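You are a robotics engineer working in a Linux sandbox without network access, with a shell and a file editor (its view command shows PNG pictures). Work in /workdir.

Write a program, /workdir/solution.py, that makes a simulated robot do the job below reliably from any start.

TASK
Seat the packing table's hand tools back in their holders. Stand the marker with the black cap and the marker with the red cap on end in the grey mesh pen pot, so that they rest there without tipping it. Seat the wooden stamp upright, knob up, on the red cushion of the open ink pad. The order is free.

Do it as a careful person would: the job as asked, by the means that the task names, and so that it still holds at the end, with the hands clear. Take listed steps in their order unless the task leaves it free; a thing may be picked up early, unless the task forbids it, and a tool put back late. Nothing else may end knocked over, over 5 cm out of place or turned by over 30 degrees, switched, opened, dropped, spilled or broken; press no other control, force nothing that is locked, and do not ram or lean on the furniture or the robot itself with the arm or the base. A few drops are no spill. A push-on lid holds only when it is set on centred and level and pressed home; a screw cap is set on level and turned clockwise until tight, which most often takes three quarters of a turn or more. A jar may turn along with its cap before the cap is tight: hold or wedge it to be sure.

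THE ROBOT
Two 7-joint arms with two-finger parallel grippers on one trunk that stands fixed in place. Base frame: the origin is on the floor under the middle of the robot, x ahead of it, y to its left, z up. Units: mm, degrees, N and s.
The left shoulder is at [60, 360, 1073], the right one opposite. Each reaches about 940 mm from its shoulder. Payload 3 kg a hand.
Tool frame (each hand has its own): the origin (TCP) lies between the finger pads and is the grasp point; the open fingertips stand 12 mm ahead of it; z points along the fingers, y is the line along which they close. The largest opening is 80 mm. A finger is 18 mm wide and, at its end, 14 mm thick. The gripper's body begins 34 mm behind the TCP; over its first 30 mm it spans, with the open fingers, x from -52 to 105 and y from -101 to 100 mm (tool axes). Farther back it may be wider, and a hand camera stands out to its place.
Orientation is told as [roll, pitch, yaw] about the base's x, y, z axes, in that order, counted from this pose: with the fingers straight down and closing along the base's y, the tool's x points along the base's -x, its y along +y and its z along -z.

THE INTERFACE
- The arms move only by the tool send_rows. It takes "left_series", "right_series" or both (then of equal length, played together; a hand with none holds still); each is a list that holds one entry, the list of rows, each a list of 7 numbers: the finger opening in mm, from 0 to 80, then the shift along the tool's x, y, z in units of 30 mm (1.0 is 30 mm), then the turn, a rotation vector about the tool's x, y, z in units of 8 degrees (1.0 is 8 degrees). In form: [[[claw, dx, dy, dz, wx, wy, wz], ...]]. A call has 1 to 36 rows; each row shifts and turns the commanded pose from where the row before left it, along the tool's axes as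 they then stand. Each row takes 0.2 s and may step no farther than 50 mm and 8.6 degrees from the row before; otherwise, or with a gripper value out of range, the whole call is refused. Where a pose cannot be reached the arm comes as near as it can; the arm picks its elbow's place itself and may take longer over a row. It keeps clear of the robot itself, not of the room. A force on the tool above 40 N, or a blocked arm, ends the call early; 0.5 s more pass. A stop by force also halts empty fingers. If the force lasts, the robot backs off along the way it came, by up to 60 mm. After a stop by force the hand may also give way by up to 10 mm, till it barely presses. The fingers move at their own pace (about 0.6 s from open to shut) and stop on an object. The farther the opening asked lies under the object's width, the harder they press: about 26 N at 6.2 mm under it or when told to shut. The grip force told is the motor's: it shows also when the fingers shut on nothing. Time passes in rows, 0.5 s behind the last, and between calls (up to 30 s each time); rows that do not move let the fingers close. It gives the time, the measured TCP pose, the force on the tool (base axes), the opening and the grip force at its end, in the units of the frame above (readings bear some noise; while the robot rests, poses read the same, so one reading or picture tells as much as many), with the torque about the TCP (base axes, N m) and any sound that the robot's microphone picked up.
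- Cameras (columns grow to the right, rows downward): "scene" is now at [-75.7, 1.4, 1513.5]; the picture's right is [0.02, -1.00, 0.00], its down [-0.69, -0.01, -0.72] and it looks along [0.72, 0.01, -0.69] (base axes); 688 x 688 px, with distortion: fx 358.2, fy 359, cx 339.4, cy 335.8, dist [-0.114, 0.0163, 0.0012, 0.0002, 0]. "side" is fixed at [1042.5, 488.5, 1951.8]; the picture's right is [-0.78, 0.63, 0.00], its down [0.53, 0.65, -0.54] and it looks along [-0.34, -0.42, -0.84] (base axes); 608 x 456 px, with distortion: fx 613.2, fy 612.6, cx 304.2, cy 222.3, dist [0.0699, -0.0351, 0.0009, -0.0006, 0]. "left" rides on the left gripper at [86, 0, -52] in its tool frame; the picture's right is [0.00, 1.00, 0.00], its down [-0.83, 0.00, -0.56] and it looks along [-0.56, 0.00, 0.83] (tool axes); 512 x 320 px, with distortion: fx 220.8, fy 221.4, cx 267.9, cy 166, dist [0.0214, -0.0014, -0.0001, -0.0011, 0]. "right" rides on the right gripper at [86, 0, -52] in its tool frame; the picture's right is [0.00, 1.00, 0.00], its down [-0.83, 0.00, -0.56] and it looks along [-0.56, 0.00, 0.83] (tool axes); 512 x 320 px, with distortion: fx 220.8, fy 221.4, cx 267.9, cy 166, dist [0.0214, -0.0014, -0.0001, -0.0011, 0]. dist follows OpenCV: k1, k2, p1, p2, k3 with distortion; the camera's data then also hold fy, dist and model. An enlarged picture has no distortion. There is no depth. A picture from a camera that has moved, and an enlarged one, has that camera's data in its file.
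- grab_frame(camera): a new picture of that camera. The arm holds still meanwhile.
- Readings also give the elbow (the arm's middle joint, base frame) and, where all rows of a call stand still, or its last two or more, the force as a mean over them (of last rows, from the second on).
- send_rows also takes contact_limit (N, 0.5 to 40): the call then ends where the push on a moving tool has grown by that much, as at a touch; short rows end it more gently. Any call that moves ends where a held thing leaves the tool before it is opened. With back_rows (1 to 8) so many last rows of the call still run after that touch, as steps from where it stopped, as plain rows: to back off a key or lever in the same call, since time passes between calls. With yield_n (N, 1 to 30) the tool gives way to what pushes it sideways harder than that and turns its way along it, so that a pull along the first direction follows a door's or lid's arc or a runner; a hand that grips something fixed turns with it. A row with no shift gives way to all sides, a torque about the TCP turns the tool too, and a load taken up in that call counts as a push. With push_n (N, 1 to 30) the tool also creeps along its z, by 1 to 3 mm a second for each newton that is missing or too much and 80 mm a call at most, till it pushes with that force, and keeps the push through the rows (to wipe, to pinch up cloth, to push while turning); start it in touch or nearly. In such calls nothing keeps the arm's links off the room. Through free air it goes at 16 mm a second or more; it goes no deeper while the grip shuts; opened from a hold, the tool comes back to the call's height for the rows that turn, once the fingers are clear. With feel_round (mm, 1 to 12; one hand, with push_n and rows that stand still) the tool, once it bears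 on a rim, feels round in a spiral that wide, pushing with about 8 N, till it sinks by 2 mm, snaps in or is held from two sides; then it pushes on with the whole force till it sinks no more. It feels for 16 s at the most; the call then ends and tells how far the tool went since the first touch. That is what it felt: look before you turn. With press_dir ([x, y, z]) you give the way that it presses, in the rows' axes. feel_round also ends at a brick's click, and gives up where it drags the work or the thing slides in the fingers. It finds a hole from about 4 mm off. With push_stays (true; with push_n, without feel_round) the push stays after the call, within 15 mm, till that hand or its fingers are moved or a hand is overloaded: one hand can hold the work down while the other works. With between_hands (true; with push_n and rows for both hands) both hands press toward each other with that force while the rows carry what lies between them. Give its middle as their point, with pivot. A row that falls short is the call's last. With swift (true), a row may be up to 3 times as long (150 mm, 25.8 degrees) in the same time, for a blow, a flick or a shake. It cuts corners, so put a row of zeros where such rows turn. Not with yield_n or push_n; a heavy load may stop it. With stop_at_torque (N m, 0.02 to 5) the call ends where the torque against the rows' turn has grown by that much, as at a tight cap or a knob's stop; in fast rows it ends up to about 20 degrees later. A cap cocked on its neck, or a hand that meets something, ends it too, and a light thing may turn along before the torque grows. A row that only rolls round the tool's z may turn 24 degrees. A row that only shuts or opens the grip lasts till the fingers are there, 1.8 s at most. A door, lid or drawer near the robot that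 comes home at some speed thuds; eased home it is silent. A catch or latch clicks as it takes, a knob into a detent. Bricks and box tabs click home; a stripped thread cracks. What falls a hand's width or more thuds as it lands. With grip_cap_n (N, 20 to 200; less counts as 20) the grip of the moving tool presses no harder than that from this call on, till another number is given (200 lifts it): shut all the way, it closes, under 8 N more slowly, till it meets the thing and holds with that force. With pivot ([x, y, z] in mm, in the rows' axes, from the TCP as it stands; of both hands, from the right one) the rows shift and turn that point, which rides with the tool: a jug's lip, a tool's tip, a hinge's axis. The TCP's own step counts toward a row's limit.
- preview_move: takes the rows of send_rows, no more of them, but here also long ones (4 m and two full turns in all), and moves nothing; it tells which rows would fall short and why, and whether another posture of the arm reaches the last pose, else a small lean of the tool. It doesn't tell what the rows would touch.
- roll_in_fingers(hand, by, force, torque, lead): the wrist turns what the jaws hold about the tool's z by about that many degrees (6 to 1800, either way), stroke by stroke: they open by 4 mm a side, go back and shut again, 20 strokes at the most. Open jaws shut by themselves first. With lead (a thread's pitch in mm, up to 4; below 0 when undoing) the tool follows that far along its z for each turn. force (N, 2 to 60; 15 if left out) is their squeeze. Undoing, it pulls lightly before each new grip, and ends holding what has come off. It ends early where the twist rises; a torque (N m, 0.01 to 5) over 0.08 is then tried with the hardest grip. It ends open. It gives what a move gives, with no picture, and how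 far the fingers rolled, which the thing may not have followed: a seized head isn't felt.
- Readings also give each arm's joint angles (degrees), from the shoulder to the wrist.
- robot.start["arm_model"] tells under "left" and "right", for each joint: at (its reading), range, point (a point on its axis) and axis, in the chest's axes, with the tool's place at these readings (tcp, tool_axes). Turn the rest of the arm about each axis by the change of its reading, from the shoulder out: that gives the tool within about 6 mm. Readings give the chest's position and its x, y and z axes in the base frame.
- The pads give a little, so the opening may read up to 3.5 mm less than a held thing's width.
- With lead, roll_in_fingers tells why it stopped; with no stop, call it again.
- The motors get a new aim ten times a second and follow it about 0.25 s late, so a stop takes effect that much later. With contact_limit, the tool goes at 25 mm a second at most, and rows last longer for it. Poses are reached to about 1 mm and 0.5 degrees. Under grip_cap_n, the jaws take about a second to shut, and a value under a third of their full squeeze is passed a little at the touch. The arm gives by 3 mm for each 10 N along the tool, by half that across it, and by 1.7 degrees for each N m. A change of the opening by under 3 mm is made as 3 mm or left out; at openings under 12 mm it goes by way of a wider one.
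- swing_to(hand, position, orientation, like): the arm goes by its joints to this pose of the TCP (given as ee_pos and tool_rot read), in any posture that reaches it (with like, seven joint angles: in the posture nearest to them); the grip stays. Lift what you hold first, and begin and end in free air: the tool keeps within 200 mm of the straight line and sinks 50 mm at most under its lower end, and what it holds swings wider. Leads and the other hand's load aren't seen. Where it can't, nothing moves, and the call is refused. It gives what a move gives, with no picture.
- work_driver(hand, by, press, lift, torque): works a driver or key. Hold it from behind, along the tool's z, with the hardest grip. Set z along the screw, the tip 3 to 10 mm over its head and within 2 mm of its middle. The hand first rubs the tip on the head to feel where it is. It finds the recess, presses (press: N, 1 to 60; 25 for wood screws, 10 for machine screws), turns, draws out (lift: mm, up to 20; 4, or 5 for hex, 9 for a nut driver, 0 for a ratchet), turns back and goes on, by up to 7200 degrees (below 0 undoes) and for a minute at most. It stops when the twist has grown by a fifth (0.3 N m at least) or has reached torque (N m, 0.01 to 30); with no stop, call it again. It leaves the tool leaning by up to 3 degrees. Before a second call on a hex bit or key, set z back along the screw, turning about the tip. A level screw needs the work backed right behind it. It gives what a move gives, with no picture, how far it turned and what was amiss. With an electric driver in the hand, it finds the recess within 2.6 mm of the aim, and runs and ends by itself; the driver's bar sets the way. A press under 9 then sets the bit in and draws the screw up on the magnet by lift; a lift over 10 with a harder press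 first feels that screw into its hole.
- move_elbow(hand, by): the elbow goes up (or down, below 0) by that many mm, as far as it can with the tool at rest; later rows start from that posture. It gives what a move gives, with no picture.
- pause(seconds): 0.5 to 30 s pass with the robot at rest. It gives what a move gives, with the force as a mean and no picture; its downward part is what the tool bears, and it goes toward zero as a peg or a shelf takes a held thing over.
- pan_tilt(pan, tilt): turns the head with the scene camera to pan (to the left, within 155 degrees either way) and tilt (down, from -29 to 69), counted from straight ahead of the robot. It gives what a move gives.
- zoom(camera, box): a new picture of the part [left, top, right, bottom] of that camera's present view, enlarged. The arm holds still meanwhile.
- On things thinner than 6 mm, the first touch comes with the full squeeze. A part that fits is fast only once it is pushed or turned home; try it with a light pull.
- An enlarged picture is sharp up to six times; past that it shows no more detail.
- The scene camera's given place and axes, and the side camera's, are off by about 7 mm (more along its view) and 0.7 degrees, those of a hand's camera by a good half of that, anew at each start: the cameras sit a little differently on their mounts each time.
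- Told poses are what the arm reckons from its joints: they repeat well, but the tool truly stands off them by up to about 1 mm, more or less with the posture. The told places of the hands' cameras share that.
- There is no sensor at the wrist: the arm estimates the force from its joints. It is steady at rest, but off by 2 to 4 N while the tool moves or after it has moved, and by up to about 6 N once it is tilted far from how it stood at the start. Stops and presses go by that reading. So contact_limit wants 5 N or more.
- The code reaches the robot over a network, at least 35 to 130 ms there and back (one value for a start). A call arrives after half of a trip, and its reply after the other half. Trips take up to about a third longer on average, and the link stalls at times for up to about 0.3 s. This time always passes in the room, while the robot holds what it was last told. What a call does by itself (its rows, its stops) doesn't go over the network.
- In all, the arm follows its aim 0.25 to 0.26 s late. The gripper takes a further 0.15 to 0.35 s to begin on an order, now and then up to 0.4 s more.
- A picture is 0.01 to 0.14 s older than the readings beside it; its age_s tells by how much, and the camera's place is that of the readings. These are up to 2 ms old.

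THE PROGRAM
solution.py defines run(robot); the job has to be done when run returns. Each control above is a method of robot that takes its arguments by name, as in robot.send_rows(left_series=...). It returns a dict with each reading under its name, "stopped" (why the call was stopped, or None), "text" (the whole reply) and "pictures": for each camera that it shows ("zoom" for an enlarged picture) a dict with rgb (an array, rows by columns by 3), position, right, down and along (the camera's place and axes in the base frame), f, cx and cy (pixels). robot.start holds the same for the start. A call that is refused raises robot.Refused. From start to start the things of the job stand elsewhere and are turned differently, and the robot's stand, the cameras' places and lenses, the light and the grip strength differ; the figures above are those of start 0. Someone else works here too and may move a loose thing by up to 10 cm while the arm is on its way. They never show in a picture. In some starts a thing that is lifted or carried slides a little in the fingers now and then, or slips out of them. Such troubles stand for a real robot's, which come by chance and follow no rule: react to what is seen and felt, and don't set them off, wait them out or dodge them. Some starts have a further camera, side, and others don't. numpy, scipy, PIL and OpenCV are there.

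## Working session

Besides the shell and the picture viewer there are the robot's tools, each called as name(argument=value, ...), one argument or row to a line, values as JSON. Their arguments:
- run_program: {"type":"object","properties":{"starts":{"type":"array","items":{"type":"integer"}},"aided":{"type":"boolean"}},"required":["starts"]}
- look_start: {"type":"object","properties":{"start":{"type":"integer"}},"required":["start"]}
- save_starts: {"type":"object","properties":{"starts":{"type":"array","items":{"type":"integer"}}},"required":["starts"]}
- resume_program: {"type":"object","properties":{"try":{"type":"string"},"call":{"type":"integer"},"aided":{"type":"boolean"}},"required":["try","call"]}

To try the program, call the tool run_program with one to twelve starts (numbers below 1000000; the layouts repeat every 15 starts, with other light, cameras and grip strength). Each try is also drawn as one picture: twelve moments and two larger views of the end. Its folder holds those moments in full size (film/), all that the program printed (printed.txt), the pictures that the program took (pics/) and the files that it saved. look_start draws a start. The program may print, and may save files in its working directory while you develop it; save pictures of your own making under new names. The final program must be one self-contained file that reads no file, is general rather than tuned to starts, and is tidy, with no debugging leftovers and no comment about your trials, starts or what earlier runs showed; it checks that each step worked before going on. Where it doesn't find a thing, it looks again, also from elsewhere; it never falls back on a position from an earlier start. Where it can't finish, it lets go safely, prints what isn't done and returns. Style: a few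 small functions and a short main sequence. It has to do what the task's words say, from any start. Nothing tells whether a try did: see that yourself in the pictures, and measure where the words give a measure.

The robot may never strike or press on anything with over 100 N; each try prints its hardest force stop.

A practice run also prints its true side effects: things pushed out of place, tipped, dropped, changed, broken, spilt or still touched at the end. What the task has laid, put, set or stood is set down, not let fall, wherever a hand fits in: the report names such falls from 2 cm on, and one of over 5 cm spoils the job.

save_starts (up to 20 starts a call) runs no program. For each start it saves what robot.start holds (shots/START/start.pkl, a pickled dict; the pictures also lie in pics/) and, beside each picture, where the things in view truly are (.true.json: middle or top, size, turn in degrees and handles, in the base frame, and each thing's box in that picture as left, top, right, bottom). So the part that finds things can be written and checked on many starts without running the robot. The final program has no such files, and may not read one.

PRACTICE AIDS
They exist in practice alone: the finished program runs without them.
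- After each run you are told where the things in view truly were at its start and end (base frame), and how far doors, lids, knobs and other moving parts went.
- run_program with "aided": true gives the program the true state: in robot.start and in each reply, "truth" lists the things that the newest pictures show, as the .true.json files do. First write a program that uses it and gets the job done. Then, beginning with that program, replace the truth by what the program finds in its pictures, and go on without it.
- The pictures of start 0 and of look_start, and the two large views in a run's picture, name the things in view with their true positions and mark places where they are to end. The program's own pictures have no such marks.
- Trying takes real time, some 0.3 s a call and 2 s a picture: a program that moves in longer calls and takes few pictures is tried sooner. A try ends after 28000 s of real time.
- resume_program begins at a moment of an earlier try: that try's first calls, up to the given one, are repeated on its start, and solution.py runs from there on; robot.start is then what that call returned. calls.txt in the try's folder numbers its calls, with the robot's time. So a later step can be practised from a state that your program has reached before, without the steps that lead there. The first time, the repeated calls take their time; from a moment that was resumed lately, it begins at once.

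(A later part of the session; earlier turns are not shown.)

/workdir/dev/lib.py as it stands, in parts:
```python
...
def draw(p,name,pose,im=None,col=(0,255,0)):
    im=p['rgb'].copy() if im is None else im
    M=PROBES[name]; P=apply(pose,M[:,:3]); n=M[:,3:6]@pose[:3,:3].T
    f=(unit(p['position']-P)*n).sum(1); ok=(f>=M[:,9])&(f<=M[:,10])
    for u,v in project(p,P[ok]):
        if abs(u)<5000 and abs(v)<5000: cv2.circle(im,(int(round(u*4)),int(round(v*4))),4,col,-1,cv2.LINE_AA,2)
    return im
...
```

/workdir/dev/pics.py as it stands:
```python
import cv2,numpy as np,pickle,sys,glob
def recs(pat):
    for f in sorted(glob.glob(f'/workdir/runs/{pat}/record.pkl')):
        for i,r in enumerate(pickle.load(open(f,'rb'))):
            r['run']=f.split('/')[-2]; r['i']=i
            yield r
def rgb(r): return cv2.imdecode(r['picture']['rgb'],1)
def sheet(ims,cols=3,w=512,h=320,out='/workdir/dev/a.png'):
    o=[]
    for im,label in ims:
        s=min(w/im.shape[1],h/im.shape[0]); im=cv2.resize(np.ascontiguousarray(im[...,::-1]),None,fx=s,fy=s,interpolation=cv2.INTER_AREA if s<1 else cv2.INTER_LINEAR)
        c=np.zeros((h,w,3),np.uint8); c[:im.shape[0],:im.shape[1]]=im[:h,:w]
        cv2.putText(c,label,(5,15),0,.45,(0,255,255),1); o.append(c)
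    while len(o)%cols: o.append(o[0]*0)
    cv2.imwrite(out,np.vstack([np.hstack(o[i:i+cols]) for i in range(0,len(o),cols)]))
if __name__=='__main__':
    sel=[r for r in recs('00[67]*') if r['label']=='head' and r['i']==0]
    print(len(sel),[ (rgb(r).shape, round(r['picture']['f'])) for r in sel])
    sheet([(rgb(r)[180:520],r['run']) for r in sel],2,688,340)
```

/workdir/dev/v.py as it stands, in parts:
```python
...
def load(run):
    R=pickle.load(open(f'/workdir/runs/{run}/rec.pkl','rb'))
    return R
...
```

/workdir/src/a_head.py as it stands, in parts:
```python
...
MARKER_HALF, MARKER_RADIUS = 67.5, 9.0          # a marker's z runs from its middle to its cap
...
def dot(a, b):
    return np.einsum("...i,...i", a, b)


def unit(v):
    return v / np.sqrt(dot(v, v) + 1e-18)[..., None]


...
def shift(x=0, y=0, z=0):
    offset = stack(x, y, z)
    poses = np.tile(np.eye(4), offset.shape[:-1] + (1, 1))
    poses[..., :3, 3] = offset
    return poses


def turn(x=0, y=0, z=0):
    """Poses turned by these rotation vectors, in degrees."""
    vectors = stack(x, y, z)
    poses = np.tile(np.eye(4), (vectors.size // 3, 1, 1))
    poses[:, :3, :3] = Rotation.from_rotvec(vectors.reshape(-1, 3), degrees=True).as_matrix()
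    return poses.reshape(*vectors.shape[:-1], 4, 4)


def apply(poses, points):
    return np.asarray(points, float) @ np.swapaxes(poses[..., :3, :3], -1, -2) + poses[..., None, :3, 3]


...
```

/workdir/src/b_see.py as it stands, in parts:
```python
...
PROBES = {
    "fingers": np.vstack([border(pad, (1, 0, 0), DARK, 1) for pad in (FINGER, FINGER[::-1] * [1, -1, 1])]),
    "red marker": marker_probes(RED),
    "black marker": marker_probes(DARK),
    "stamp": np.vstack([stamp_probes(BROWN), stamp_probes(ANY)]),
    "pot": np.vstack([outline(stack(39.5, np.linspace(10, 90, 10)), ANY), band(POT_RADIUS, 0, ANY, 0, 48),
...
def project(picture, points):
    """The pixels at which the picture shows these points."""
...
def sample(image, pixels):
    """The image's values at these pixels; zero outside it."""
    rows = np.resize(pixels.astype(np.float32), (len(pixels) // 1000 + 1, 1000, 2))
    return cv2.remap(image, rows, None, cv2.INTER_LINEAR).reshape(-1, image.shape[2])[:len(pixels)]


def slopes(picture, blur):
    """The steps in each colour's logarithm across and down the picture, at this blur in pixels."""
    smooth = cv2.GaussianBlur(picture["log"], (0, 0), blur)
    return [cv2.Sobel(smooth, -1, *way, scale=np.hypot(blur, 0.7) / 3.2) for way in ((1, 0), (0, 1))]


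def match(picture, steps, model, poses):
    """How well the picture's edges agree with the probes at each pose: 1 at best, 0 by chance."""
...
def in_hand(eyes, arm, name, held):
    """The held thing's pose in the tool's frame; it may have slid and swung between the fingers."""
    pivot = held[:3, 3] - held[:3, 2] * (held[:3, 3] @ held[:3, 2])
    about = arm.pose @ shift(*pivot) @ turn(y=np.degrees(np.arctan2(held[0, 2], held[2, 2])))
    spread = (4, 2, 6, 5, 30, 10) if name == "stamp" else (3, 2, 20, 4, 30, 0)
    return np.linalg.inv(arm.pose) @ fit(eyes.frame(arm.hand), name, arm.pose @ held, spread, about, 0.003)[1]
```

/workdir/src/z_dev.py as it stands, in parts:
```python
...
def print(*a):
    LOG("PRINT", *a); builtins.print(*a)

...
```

```bash
cd /workdir && cat dev/v.py dev/lib.py dev/held_set.py dev/pl.py; ls runs; ls runs/* | head -50
```

```text
from lib import *
def load(run):
    R=pickle.load(open(f'/workdir/runs/{run}/rec.pkl','rb'))
    return R
def pc(r):
    p=dict(r['picture']); p['rgb']=cv2.imdecode(p['rgb'],1); p['log']=np.log(p['rgb'].astype(np.float32)+12); return p
def show(r,label=''):
    p=pc(r); im=p['rgb'].copy()
    for f in r['fits']:
        draw(p,f['name'],f['pose'],im); label+=f" {f['name'][:5]} {f['score']:.2f}"
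    return im,label
if __name__=='__main__':
    ims=[]
    for a in sys.argv[1:]:
        run,ids=a.split(':'); R=load(run)
        for i in eval('['+ids+']'): ims.append(show(R[i],f'{run[4:]} #{i}'))
    sheet(ims,3,600,375)
import os
os.environ['OMP_NUM_THREADS']='1'; os.environ['OPENBLAS_NUM_THREADS']='1'
import sys,time; sys.path.insert(0,'/workdir/dev')
from pics import *
exec(open('/workdir/src/a_head.py').read()); exec(open('/workdir/src/b_see.py').read())
np.set_printoptions(suppress=True,linewidth=200,precision=1)
def pic(r):
    p=dict(r['picture']); p['rgb']=rgb(r)
    for k in ('position','right','down','along'): p[k]=np.array(p[k],float)
    p['log']=np.log(p['rgb'].astype(np.float32)+12)
    return p
def truths(name,truth):
    key={"pot":"pen pot","pad":"ink pad","stamp":"inspection stamp"}.get(name,"marker pen")
    return [t for t in truth if t["name"]==key and ("top" if name in("pad","pot") else "centre") in t]
def tposes(name,truth):
    out=[]
    for t in truths(name,truth):
        if name=='pad': out.append(shift(*t["top"][:2],TABLE)@turn(z=t["yaw"]))
        elif name=='pot': out.append(shift(*t["top"][:2],TABLE))
        elif name=='stamp':
            if t['tilt']>50: out+=[shift(*t['centre'])@turn(z=t['yaw']+a)@turn(90)@shift(z=-38.5) for a in (0,180)]
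            else: out.append(shift(*t['centre'])@turn(z=t['yaw'])@shift(z=-38.5))
        else: out+=[shift(*t['centre'])@turn(z=t['yaw'])@turn(y=90-u*t['tilt']) for u in ((1,-1) if t['tilt']>1 else (1,))]
    return out
def draw(p,name,pose,im=None,col=(0,255,0)):
    im=p['rgb'].copy() if im is None else im
    M=PROBES[name]; P=apply(pose,M[:,:3]); n=M[:,3:6]@pose[:3,:3].T
    f=(unit(p['position']-P)*n).sum(1); ok=(f>=M[:,9])&(f<=M[:,10])
    for u,v in project(p,P[ok]):
        if abs(u)<5000 and abs(v)<5000: cv2.circle(im,(int(round(u*4)),int(round(v*4))),4,col,-1,cv2.LINE_AA,2)
    return im
def crop(p,im,point,mm):
    u,v=project(p,np.array(point)); r=int(mm*p['f']/np.linalg.norm(point-p['position']))
    return cv2.getRectSubPix(im,(2*r,2*r),(float(u),float(v)))
CAL=pickle.load(open('/workdir/dev/cal.pkl','rb'))
def cpic(r):
    p=pic(r)
    if (r['run'],r['camera']) in CAL: p['position']=p['position']-r['tool'][:3,:3]@CAL[r['run'],r['camera']]
    return p
from v import *
D=[]
def add(tag,p,n,T,truth):
    G=sorted(tposes(n,truth),key=lambda g:np.linalg.norm(g[:3,3]-T[:3,3]))
    if not G: return
    if n=='stamp' and truths(n,truth)[0]['tilt']>2: return
    G=[g for g in G if np.linalg.norm(g[:3,3]-G[0][:3,3])<1]
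    if n!='stamp':
        # the right one of the two tilts passes nearest the TCP
        G=[min(G,key=lambda g:np.linalg.norm((np.linalg.inv(g)@T)[:2,3]))]
        G=[g@turn(a) for g in G for a in (0,180)]
    g=max(G,key=lambda g:match(p,slopes(p,4),PROBES[n],g[None])[0])
    h=np.linalg.inv(T)@g; loc=np.linalg.inv(h)[:3,3]
    if np.linalg.norm(loc[:2])>15: return
    if n!='stamp' and (abs(h[2,2])<.3 or abs(loc[2])<35): return
    q=dict(p); del q['log']
    D.append(dict(tag=tag,p=q,n=n,T=T,g=g,h=h,loc=loc))
seen=set()
for r in recs('00[67]*'):
    if r['label']=='held':
        k=(r['run'],r['name'],tuple(np.round(r['tool'][:3,3]/30)))
        if k in seen: continue
        seen.add(k)
        n=r['name']; p=cpic(r)
        if n!='stamp':
            n='red marker' if ((p['log'][:,230:305]@RED)>.5).sum()>500 else 'black marker'
        add(f"{r['run'][4:]} {r['i']}",p,n,r['tool'],r['truth'])
for f in sorted(glob.glob('/workdir/runs/*/rec.pkl')):
    run=f.split('/')[-2]
    for i,r in enumerate(load(run)):
        for x in r['fits']:
            if x['about'] is not None and x['name']!='fingers' and r['truth']:
                p=pc(r); C=np.eye(4); C[:3,:3]=np.transpose([p['right'],p['down'],p['along']])
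                R_=C[:3,:3]@np.linalg.inv(np.transpose([[0,1,0],[-.8278,0,-.561],[-.561,0,.8278]]))
                T=r.get('tool')
                if T is None:
                    l=[l for l in open(f.replace('rec.pkl','log.txt')).read().split(f'fit #{i} ')[0].split('\n') if 'send_rows' in l][-1]
                    import re; a,b=[eval(v) for v in re.findall(r'\[[^\]]*,[^\]]*\]',l)[:2]]
                    T=shift(*a)@turn(z=b[2])@turn(y=b[1])@turn(b[0])@FINGERS_DOWN
                add(f'{run} #{i}',p,x['name'],T,r['truth'])
pickle.dump(D,open('held.pkl','wb'))
for d in D:
    if d['n']!='stamp': print(d['tag'],d['n'],d['loc'],round(np.degrees(np.arctan(d['h'][0,2]/d['h'][2,2]))),end=' | ')
print(len(D))
import os; os.environ['OMP_NUM_THREADS']='1'; os.environ['OPENBLAS_NUM_THREADS']='1'
import sys,time
from layouts import load
for f in 'a_head b_see c_plan d_steps'.split(): exec(compile(open(f'/workdir/src/{f}.py').read(),f,'exec'))
np.set_printoptions(suppress=True,linewidth=200,precision=0)
CART={(674,253): (865, -330), (694,279): (915, -280), (688,280): (865, -280), (675,225): (865, -330), (707,267): (815, -330), (619,246): (815, -330), (654,219): (865, -380), (661,279): (865, -330),
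                (736,255): (865, -330), (687,236): (865, -330), (703,225): (865, -330), (665,278): (865, -330), (728,282): (865, -280), (767,196): (865, -380), (747,260): (915, -330)}
def layout(s):
    w={}; ms=list(MARKERS)
    for t in load(s):
        n=t['name']
        if n=='marker pen': w[ms.pop()]=shift(*t['centre'])@turn(z=t['yaw'])@turn(y=90)
        elif n=='inspection stamp': w['stamp']=shift(*t['centre'][:2],TABLE)@turn(z=t['yaw'])
        elif n=='pen pot' and 'top' in t: w['pot']=shift(*t['top'][:2],TABLE)
        elif n=='ink pad' and 'top' in t:
            w['pad']=shift(*t['top'][:2],TABLE)@turn(z=t['yaw']); w['carton']=shift(*CART[tuple(int(v) for v in t['top'][:2])],TABLE)
    return w
class FakeArm:
    def __init__(s,h): s.hand=h
    def reaches(s,way): return True
def solve(w,verbose=True):
    arms={h:FakeArm(h) for h in SIDE}; out=[]; n=0
    for _ in range(9):
        t=time.time(); st=next_step(arms,w,[])
        if not st: break
        name,arm,grip,place,final=st; n+=1
        pick=w[name]@grip; o=without(w,name); P=to_pose(place)
        way=route(arm.hand,to_coords(arm.hand,pick),viewpoint(name,place) if final else place,np.vstack([hand_points(name),apply(np.linalg.inv(grip),body_points(name))]),o)
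        room=25/crowding(np.array([pick,P]),hand_points(name),o)
        out.append(f"   {name:12s} {arm.hand:5s} {'final' if final else 'relay'} {to_coords(arm.hand,pick)} -> {place} strain {strain(arm.hand,pick):.1f} {strain(arm.hand,P):.1f} way {strain(arm.hand,to_pose(way)).max():.1f} room {room} z {way[:,2].mean()-TABLE:.0f}/{way[:,2].max()-TABLE:.0f} t={time.time()-t:.1f}")
        w[name]=P@np.linalg.inv(grip)
    return all(in_holder(k,w) for k in HOLDER),n,out
def one(s):
    ok,n,out=solve(layout(s)); return f'layout {s} {ok} {n}\n'+'\n'.join(out)
if __name__=='__main__':
    from multiprocessing import Pool
    with Pool(2) as P:
        for t in P.imap(one,eval(sys.argv[1])): print(t,flush=True)
002_start0
003_start0
004_start0
005_start0
006_start0
007_start1
007_start2
007_start3
007_start4
007_start5
007_start6
007_start7
007_start8
008_start0
009_start0
009_start3
runs/002_start0:
calls.txt
film
film.png
pics
printed.txt
solution.py

runs/003_start0:
calls.txt
film
film.png
pics
printed.txt
solution.py

runs/004_start0:
calls.txt
film
film.png
pics
printed.txt
solution.py

runs/005_start0:
calls.txt
film
film.png
pics
printed.txt
record.pkl
solution.py

runs/006_start0:
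calls.txt
film
film.png
pics
printed.txt
record.pkl
solution.py

runs/007_start1:
calls.txt
film
film.png
pics
printed.txt
record.pkl
solution.py
```

```bash
cd /workdir/dev && python held_set.py; cat pics.py; cat ../runs/009_start0/printed.txt ../runs/009_start3/printed.txt
```

```text
start0 28 red marker [ -7.8   1.2 -48. ] 56 | start0 29 red marker [ -1.5   7.8 -48.8] 55 | start0 31 red marker [ -1.4   7.7 -49.4] 55 | start0 43 black marker [ -7.1   1.7 -49.9] 50 | start0 44 black marker [ -7.2   0.9 -53.1] 45 | start0 46 black marker [ -7.5   0.3 -52.9] 47 | start1 54 red marker [-6.8 -1.  50.4] 45 | start1 55 red marker [-7.5  0.6 49.9] 45 | start1 57 red marker [ 6.4  5.1 49.6] 45 | start2 47 black marker [ -7.9   1.3 -49.6] 46 | start2 48 black marker [ -6.1   0.8 -49.5] 45 | start2 50 black marker [  1.1   6.6 -49.6] 45 | start3 54 black marker [-9.3  0.1 49.1] 52 | start3 55 black marker [-11.    0.4  48.4] 52 | start3 57 black marker [-10.8  -3.9  50. ] 52 | start3 69 red marker [-6.7  1.8 49.1] 45 | start3 70 red marker [-6.6 -0.1 48. ] 45 | start3 72 red marker [-6.5  1.2 48.7] 45 | start4 32 black marker [-6.3 -0.3 49.5] 49 | start4 33 black marker [-7.6 -0.9 50.6] 50 | start4 35 black marker [-4.7 -4.7 49.1] 50 | start4 101 red marker [ -7.1   0.6 -50.2] 46 | start4 102 red marker [ -6.1   1.6 -49.1] 45 | start4 104 red marker [ -2.7  -5.7 -50. ] 45 | start5 45 black marker [-6.3 -0.5 48. ] 45 | start5 46 black marker [-7.2 -0.4 48.4] 45 | start5 48 black marker [-7.  -0.5 48.6] 45 | start6 53 black marker [ -6.1   1.7 -50.2] 45 | start6 54 black marker [ -7.    0.3 -50.1] 45 | start6 56 black marker [  7.2   2.2 -50.2] 45 | start7 32 black marker [-5.8  0.4 49.3] 44 | start7 33 black marker [-6.9  0.6 48.5] 45 | start7 35 black marker [ 4.5 -5.6 48.9] 45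 | start8 58 black marker [-6.2  0.3 49. ] 45 | start8 59 black marker [-7.7 -0.3 50.2] 45 | start8 61 black marker [-6.2  0.1 49.9] 45 | start8 73 red marker [ -4.5   2.  -50.4] 44 | start8 74 red marker [ -6.3   1.6 -50.9] 45 | start8 76 red marker [ -5.1  -4.2 -50.7] 45 | 009_start0 #42 black marker [ -2.7  -1.4 -64.6] 12 | 009_start0 #44 black marker [  4.3  -1.8 -64.1] 19 | 009_start0 #67 red marker [  6.7   0.2 -56.3] 45 | 009_start3 #53 black marker [-6.7  0.6 51.1] 70 | 009_start3 #55 black marker [-6.4 -0.3 51.1] 70 | 009_start3 #56 black marker [-6.6 -0.2 51.1] 70 | 009_start3 #58 black marker [-6.8 -0.1 50.8] 71 | 009_start3 #126 black marker [-7.5  0.2 57.9] 50 | 009_start3 #128 black marker [ 5.2 -3.7 58.4] 48 | 009_start3 #148 red marker [-6.6 -0.6 56.7] 45 | 009_start3 #150 red marker [ 3.4  4.  56.8] 44 | 72
import cv2,numpy as np,pickle,sys,glob
def recs(pat):
    for f in sorted(glob.glob(f'/workdir/runs/{pat}/record.pkl')):
        for i,r in enumerate(pickle.load(open(f,'rb'))):
            r['run']=f.split('/')[-2]; r['i']=i
            yield r
def rgb(r): return cv2.imdecode(r['picture']['rgb'],1)
def sheet(ims,cols=3,w=512,h=320,out='/workdir/dev/a.png'):
    o=[]
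    for im,label in ims:
        s=min(w/im.shape[1],h/im.shape[0]); im=cv2.resize(np.ascontiguousarray(im[...,::-1]),None,fx=s,fy=s,interpolation=cv2.INTER_AREA if s<1 else cv2.INTER_LINEAR)
        c=np.zeros((h,w,3),np.uint8); c[:im.shape[0],:im.shape[1]]=im[:h,:w]
        cv2.putText(c,label,(5,15),0,.45,(0,255,255),1); o.append(c)
    while len(o)%cols: o.append(o[0]*0)
    cv2.imwrite(out,np.vstack([np.hstack(o[i:i+cols]) for i in range(0,len(o),cols)]))
if __name__=='__main__':
    sel=[r for r in recs('00[67]*') if r['label']=='head' and r['i']==0]
    print(len(sel),[ (rgb(r).shape, round(r['picture']['f'])) for r in sel])
    sheet([(rgb(r)[180:520],r['run']) for r in sel],2,688,340)
STEP stamp right final [ 784. -480.  825.   -6.  -29.  -12.] [672. 261. 839.  20. -22.  43.]
STEP black marker right final [ 641. -117.  776.   38.   11.  -74.] [743.  61. 888. -13. -48. -15.]
STEP red marker right final [ 685. -227.  776.   -9.  -34.  166.] [711.  59. 888.  -0. -55.   0.]
Looking again: the red marker has been moved
STEP red marker left final [ 686. -163.  776.   -8.  -44. -190.] [711.  59. 888.  -0. -45.   0.]
Done: both markers stand in the pot and the stamp sits on the pad.
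STEP black marker left final [700.  98. 775.  -6.  19.  18.] [ 668.  -14.  880.  -52.   30. -120.]
Setting the black marker down anew: the left hand was stopped on its way down
Setting the black marker down anew: the pot is out of sight
Setting the black marker down anew: the pot is out of sight
STEP stamp right final [ 805. -442.  825.   23.  -39.   31.] [674. 228. 839.   5. -45.   6.]
Looking again: the stamp slipped out
STEP stamp right final [ 710. -327.  776.  -29.  -36.  141.] [675. 228. 839.  35. -28.  52.]
Setting the stamp down anew: the pad has been moved
STEP black marker left final [ 644. -140.  779.   19.  -36. -152.] [ 687.  -10.  888.  -43.   25. -120.]
STEP red marker right final [ 604. -345.  776.   45.   -6.  -97.] [644. -16. 888.  -0. -45.   0.]
Done: both markers stand in the pot and the stamp sits on the pad.
```

```bash
cd /workdir/dev && cat > h.py <<'EOF'
from v import *
D=pickle.load(open('held.pkl','rb'))
class A: pass
class E:
    def frame(s,h): return s.p
def run(sel,fn,perts):
    out=[]
    for d in D:
        if not sel(d): continue
        p=dict(d['p']); p['log']=np.log(p['rgb'].astype(np.float32)+12)
        e=E(); e.p=p; a=A(); a.pose=d['T']; a.hand='left'
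        h=d['h']; n=d['n']; errs=[]
        pivot=h[:3,3]-h[:3,2]*(h[:3,3]@h[:3,2])
        for sw,sl in perts:
            prior=shift(*pivot)@turn(y=sw)@shift(*-pivot)@h@shift(z=sl)
            got=fn(e,a,n,prior)
            foot=[0,0,0] if n=='stamp' else [0,0,-np.sign(d['loc'][2])*MARKER_HALF]
            errs.append(np.linalg.norm(apply(got,[foot])-apply(h,[foot])))
        out.append((d['tag'],n,np.round(np.degrees(np.arctan(h[0,2]/h[2,2]))),errs))
    return out
def report(o,th=5):
    e=np.array([x[3] for x in o]); print('median',np.median(e,0),'p90',np.percentile(e,90,0),'max',e.max(0))
    for x in o:
        if max(x[3])>th: print('  ',x[0],x[1],x[2],np.round(x[3],1))
if __name__=='__main__':
    t=time.time()
    report(run(lambda d:d['n']!='stamp',in_hand,[(0,0),(25,6),(-20,-6)])); print(time.time()-t)
EOF
python h.py
```

```text
median [2.9 2.9 3.3] p90 [10.4  8.5 32.6] max [33.  17.1 92.4]
   start0 28 red marker 56.0 [ 9.   8.9 10.5]
   start0 29 red marker 55.0 [6.4 6.7 8.8]
   start0 31 red marker 55.0 [10.1  4.7  7.8]
   start1 54 red marker 45.0 [4.9 5.  5. ]
   start2 50 black marker 45.0 [5.1 3.2 4.7]
   start4 104 red marker 45.0 [ 0.5 10.4  2.5]
   start6 53 black marker 45.0 [ 5.   4.7 12.2]
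   start6 56 black marker 45.0 [5.5 3.5 5.6]
   start7 35 black marker 45.0 [ 2.1  2.2 54.3]
   start8 61 black marker 45.0 [ 2.8  2.8 92.4]
   009_start0 #42 black marker 12.0 [12.8 17.1 17.4]
   009_start0 #44 black marker 19.0 [8.5 9.2 8.9]
   009_start3 #53 black marker 70.0 [31.5 15.2 31.6]
   009_start3 #55 black marker 70.0 [30.9  8.5 32.5]
   009_start3 #56 black marker 70.0 [31.1  1.9 32.4]
   009_start3 #58 black marker 71.0 [33.   3.3 33.5]
   009_start3 #126 black marker 50.0 [ 2.7  3.2 51.8]
   009_start3 #128 black marker 48.0 [ 2.5  2.4 47.6]
142.71314239501953
```

```bash
cd /workdir/dev && cat > h2.py <<'EOF'
from h import *
ims=[]
want={'start7 35':(-20,-6),'start8 61':(-20,-6),'009_start3 #126':(-20,-6),'009_start3 #53':(0,0),'009_start0 #42':(0,0),'start0 28':(0,0),'start4 104':(25,6),'start6 53':(-20,-6),'009_start0 #44':(0,0)}
for d in D:
    if d['tag'] in want:
        p=dict(d['p']); p['log']=np.log(p['rgb'].astype(np.float32)+12)
        e=E(); e.p=p; a=A(); a.pose=d['T']; a.hand='left'; h=d['h']; n=d['n']
        pivot=h[:3,3]-h[:3,2]*(h[:3,3]@h[:3,2]); sw,sl=want[d['tag']]
        got=in_hand(e,a,n,shift(*pivot)@turn(y=sw)@shift(*-pivot)@h@shift(z=sl))
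        im=draw(p,n,d['g'],None,(0,255,0)); draw(p,n,d['T']@got,im,(255,0,255))
        st=slopes(p,1.1)
        ims.append((im,d['tag']+' %.2f %.2f'%tuple(match(p,st,PROBES[n],np.array([d['g'],d['T']@got])))))
sheet(ims,3,600,375)
EOF
python h2.py
```

```text
(no output)
```

View /workdir/dev/a.png

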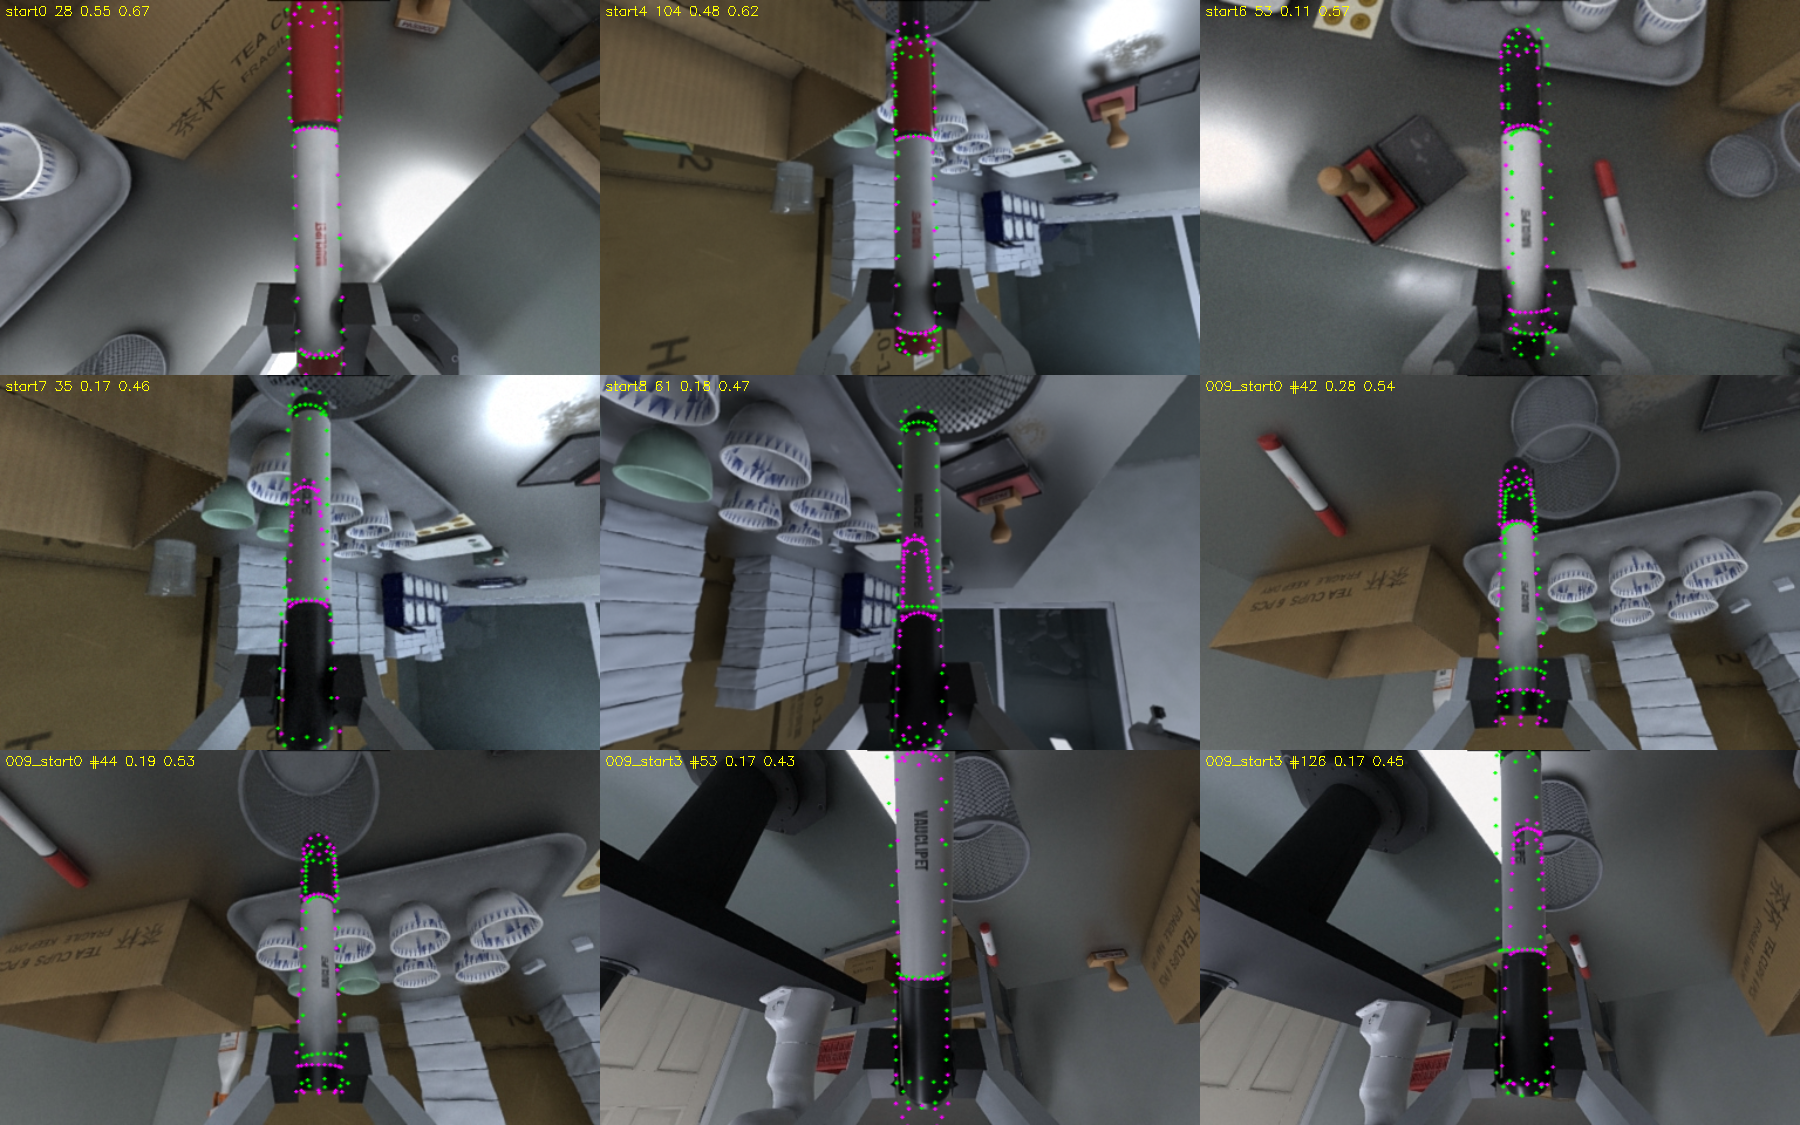

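```bash
cd /workdir/dev && cat > h3.py <<'EOF'
from h import *
import h as H, v as V, lib as L
def match2(picture, steps, model, poses, floor=0.02, sfloor=0.02):
    points, normals, tangents, windows, colours = np.split(model, [3, 6, 9, 11], 1)
    places, turned = apply(poses, points), np.swapaxes(poses[:, :3, :3], 1, 2)
    sights = picture["position"] - places
    facing = dot(normals @ turned, sights) / np.sqrt(dot(sights, sights))
    which, probe = shown = np.nonzero((facing >= windows[:, 0]) & (facing <= windows[:, 1]))
    outward = np.cross((tangents @ turned)[shown], sights[shown]) + (normals * ~tangents.any(1)[:, None] @ turned)[shown]
    x, y = unit(outward @ np.transpose([picture["right"], picture["down"]])).T[..., None]
    pixels = project(picture, places[shown])
    right, down = (sample(step, pixels) for step in steps)
    across, along, colour = right * x + down * y, right * y - down * x, colours[probe]
    signed = colours.any(1)[probe]
    across = np.where(signed, -dot(across, colour), np.sqrt(dot(across, across) / 2))
    along = np.where(signed, dot(along, colour), np.sqrt(dot(along, along) / 2))
    agree = np.where(signed, across, across - along) / np.sqrt(across ** 2 + np.where(signed, 6, 1) * along ** 2 + np.where(signed,sfloor,floor))
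    return np.bincount(which, agree, len(poses)) / np.maximum(np.bincount(which, None, len(poses)), 1)
SW=np.arange(-50,31,5)
def land(d,model,**kw):
    p=dict(d['p']); p['log']=np.log(p['rgb'].astype(np.float32)+12); p['log'][:5]=p['log'][5]
    h=d['h']; pivot=h[:3,3]-h[:3,2]*(h[:3,3]@h[:3,2]); st=slopes(p,2.0)
    about=d['T']@shift(*pivot)@turn(y=np.degrees(np.arctan2(h[0,2],h[2,2])))
    base=np.linalg.inv(about)@d['T']@h
    out=[]; rnd=np.random.default_rng(0)
    sg=1
    for sw in SW:
        m=rnd.uniform(-1,1,(500,6))*(3,2,14,3,2.5,0); m[:,4]+=sw
        for it in range(3):
            s=match2(p,st,model,about@shift(*m.T[:3])@turn(*m.T[3:])@base,**kw)
            b=m[np.argsort(-s)[:5]]
            m=np.repeat(b,30,0)+rnd.normal(0,1,(150,6))*(1,.5,1,.7,1,0)/(it+1); m=np.clip(m,[-3,-2,-14,-3,sw-2.5,0],[3,2,14,3,sw+2.5,0])
        out.append(s.max())
    return np.array(out)
if __name__=='__main__':
    tags=['start7 35','start8 61','009_start3 #126','009_start3 #53','009_start0 #42','start0 28','start4 104','start6 53','009_start0 #44']
    print(' '*22,SW)
    for d in D:
        if d['tag'] in tags:
            for kw in (dict(),dict(floor=.02,sfloor=.3),dict(floor=.1,sfloor=.3)):
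                print(f"{d['tag']:22s}",(land(d,PROBES[d['n']],**kw)*100).round().astype(int))
            print()
EOF
python h3.py
```

```text
                       [-50 -45 -40 -35 -30 -25 -20 -15 -10  -5   0   5  10  15  20  25  30]
start0 28              [25 29 30 33 38 45 47 59 64 67 66 59 55 48 42 43 40]
start0 28              [23 26 26 25 32 36 40 51 54 56 56 50 46 40 35 36 35]
start0 28              [18 21 21 21 28 32 37 46 50 51 51 46 42 35 31 32 31]

start4 104             [27 31 30 32 34 44 49 49 54 62 64 63 59 49 44 41 41]
start4 104             [22 26 25 30 32 36 38 43 45 53 54 54 51 40 35 33 36]
start4 104             [20 24 23 27 28 33 36 40 43 51 51 50 48 37 32 31 33]

start6 53              [15 13 15 23 31 43 53 60 58 62 62 56 51 47 36 35 32]
start6 53              [15 19 19 23 25 38 44 50 49 52 52 48 40 42 31 29 27]
start6 53              [12 14 15 19 21 34 39 46 45 47 47 44 40 37 28 26 24]

start7 35              [47 43 46 46 48 47 47 44 43 56 58 50 40 35 31 29 32]
start7 35              [41 39 42 43 44 44 44 41 40 49 53 43 35 31 25 26 29]
start7 35              [36 35 36 38 39 39 40 39 37 47 50 41 34 30 25 24 28]

start8 61              [49 49 46 45 47 41 43 43 45 53 60 48 39 31 30 30 31]
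start8 61              [44 43 42 40 42 37 37 37 39 46 48 41 34 28 27 24 27]
start8 61              [37 37 35 34 37 32 34 33 35 43 45 38 32 26 26 22 25]

009_start0 #42         [ 6 15 21 31 37 35 21 14 40 49 52 56 60 35 32 25 22]
009_start0 #42         [ 9 16 21 25 28 27 22 20 34 40 42 46 45 31 27 23 19]
009_start0 #42         [ 7 13 17 23 26 25 19 15 32 36 39 43 42 27 24 20 17]

009_start0 #44         [20 26 25 30 29 26 17 33 41 47 48 52 30 29 23 19 21]
009_start0 #44         [22 25 27 27 26 22 20 25 31 38 42 45 26 25 18 19 19]
009_start0 #44         [17 22 23 23 23 20 16 21 28 36 39 43 25 23 17 16 17]

009_start3 #53         [36 38 35 33 38 39 40 40 41 41 35 36 31 33 30 29 30]
009_start3 #53         [32 35 31 30 35 36 36 36 36 35 31 32 28 28 25 22 23]
009_start3 #53         [27 30 27 27 29 31 32 31 33 31 29 29 25 26 24 21 22]

009_start3 #126        [37 40 42 41 42 45 43 43 44 44 48 46 39 33 32 32 27]
009_start3 #126        [32 35 35 37 36 41 40 36 41 40 37 40 32 30 26 26 22]
009_start3 #126        [29 31 31 31 32 36 36 33 37 38 37 37 29 28 25 24 21]
```

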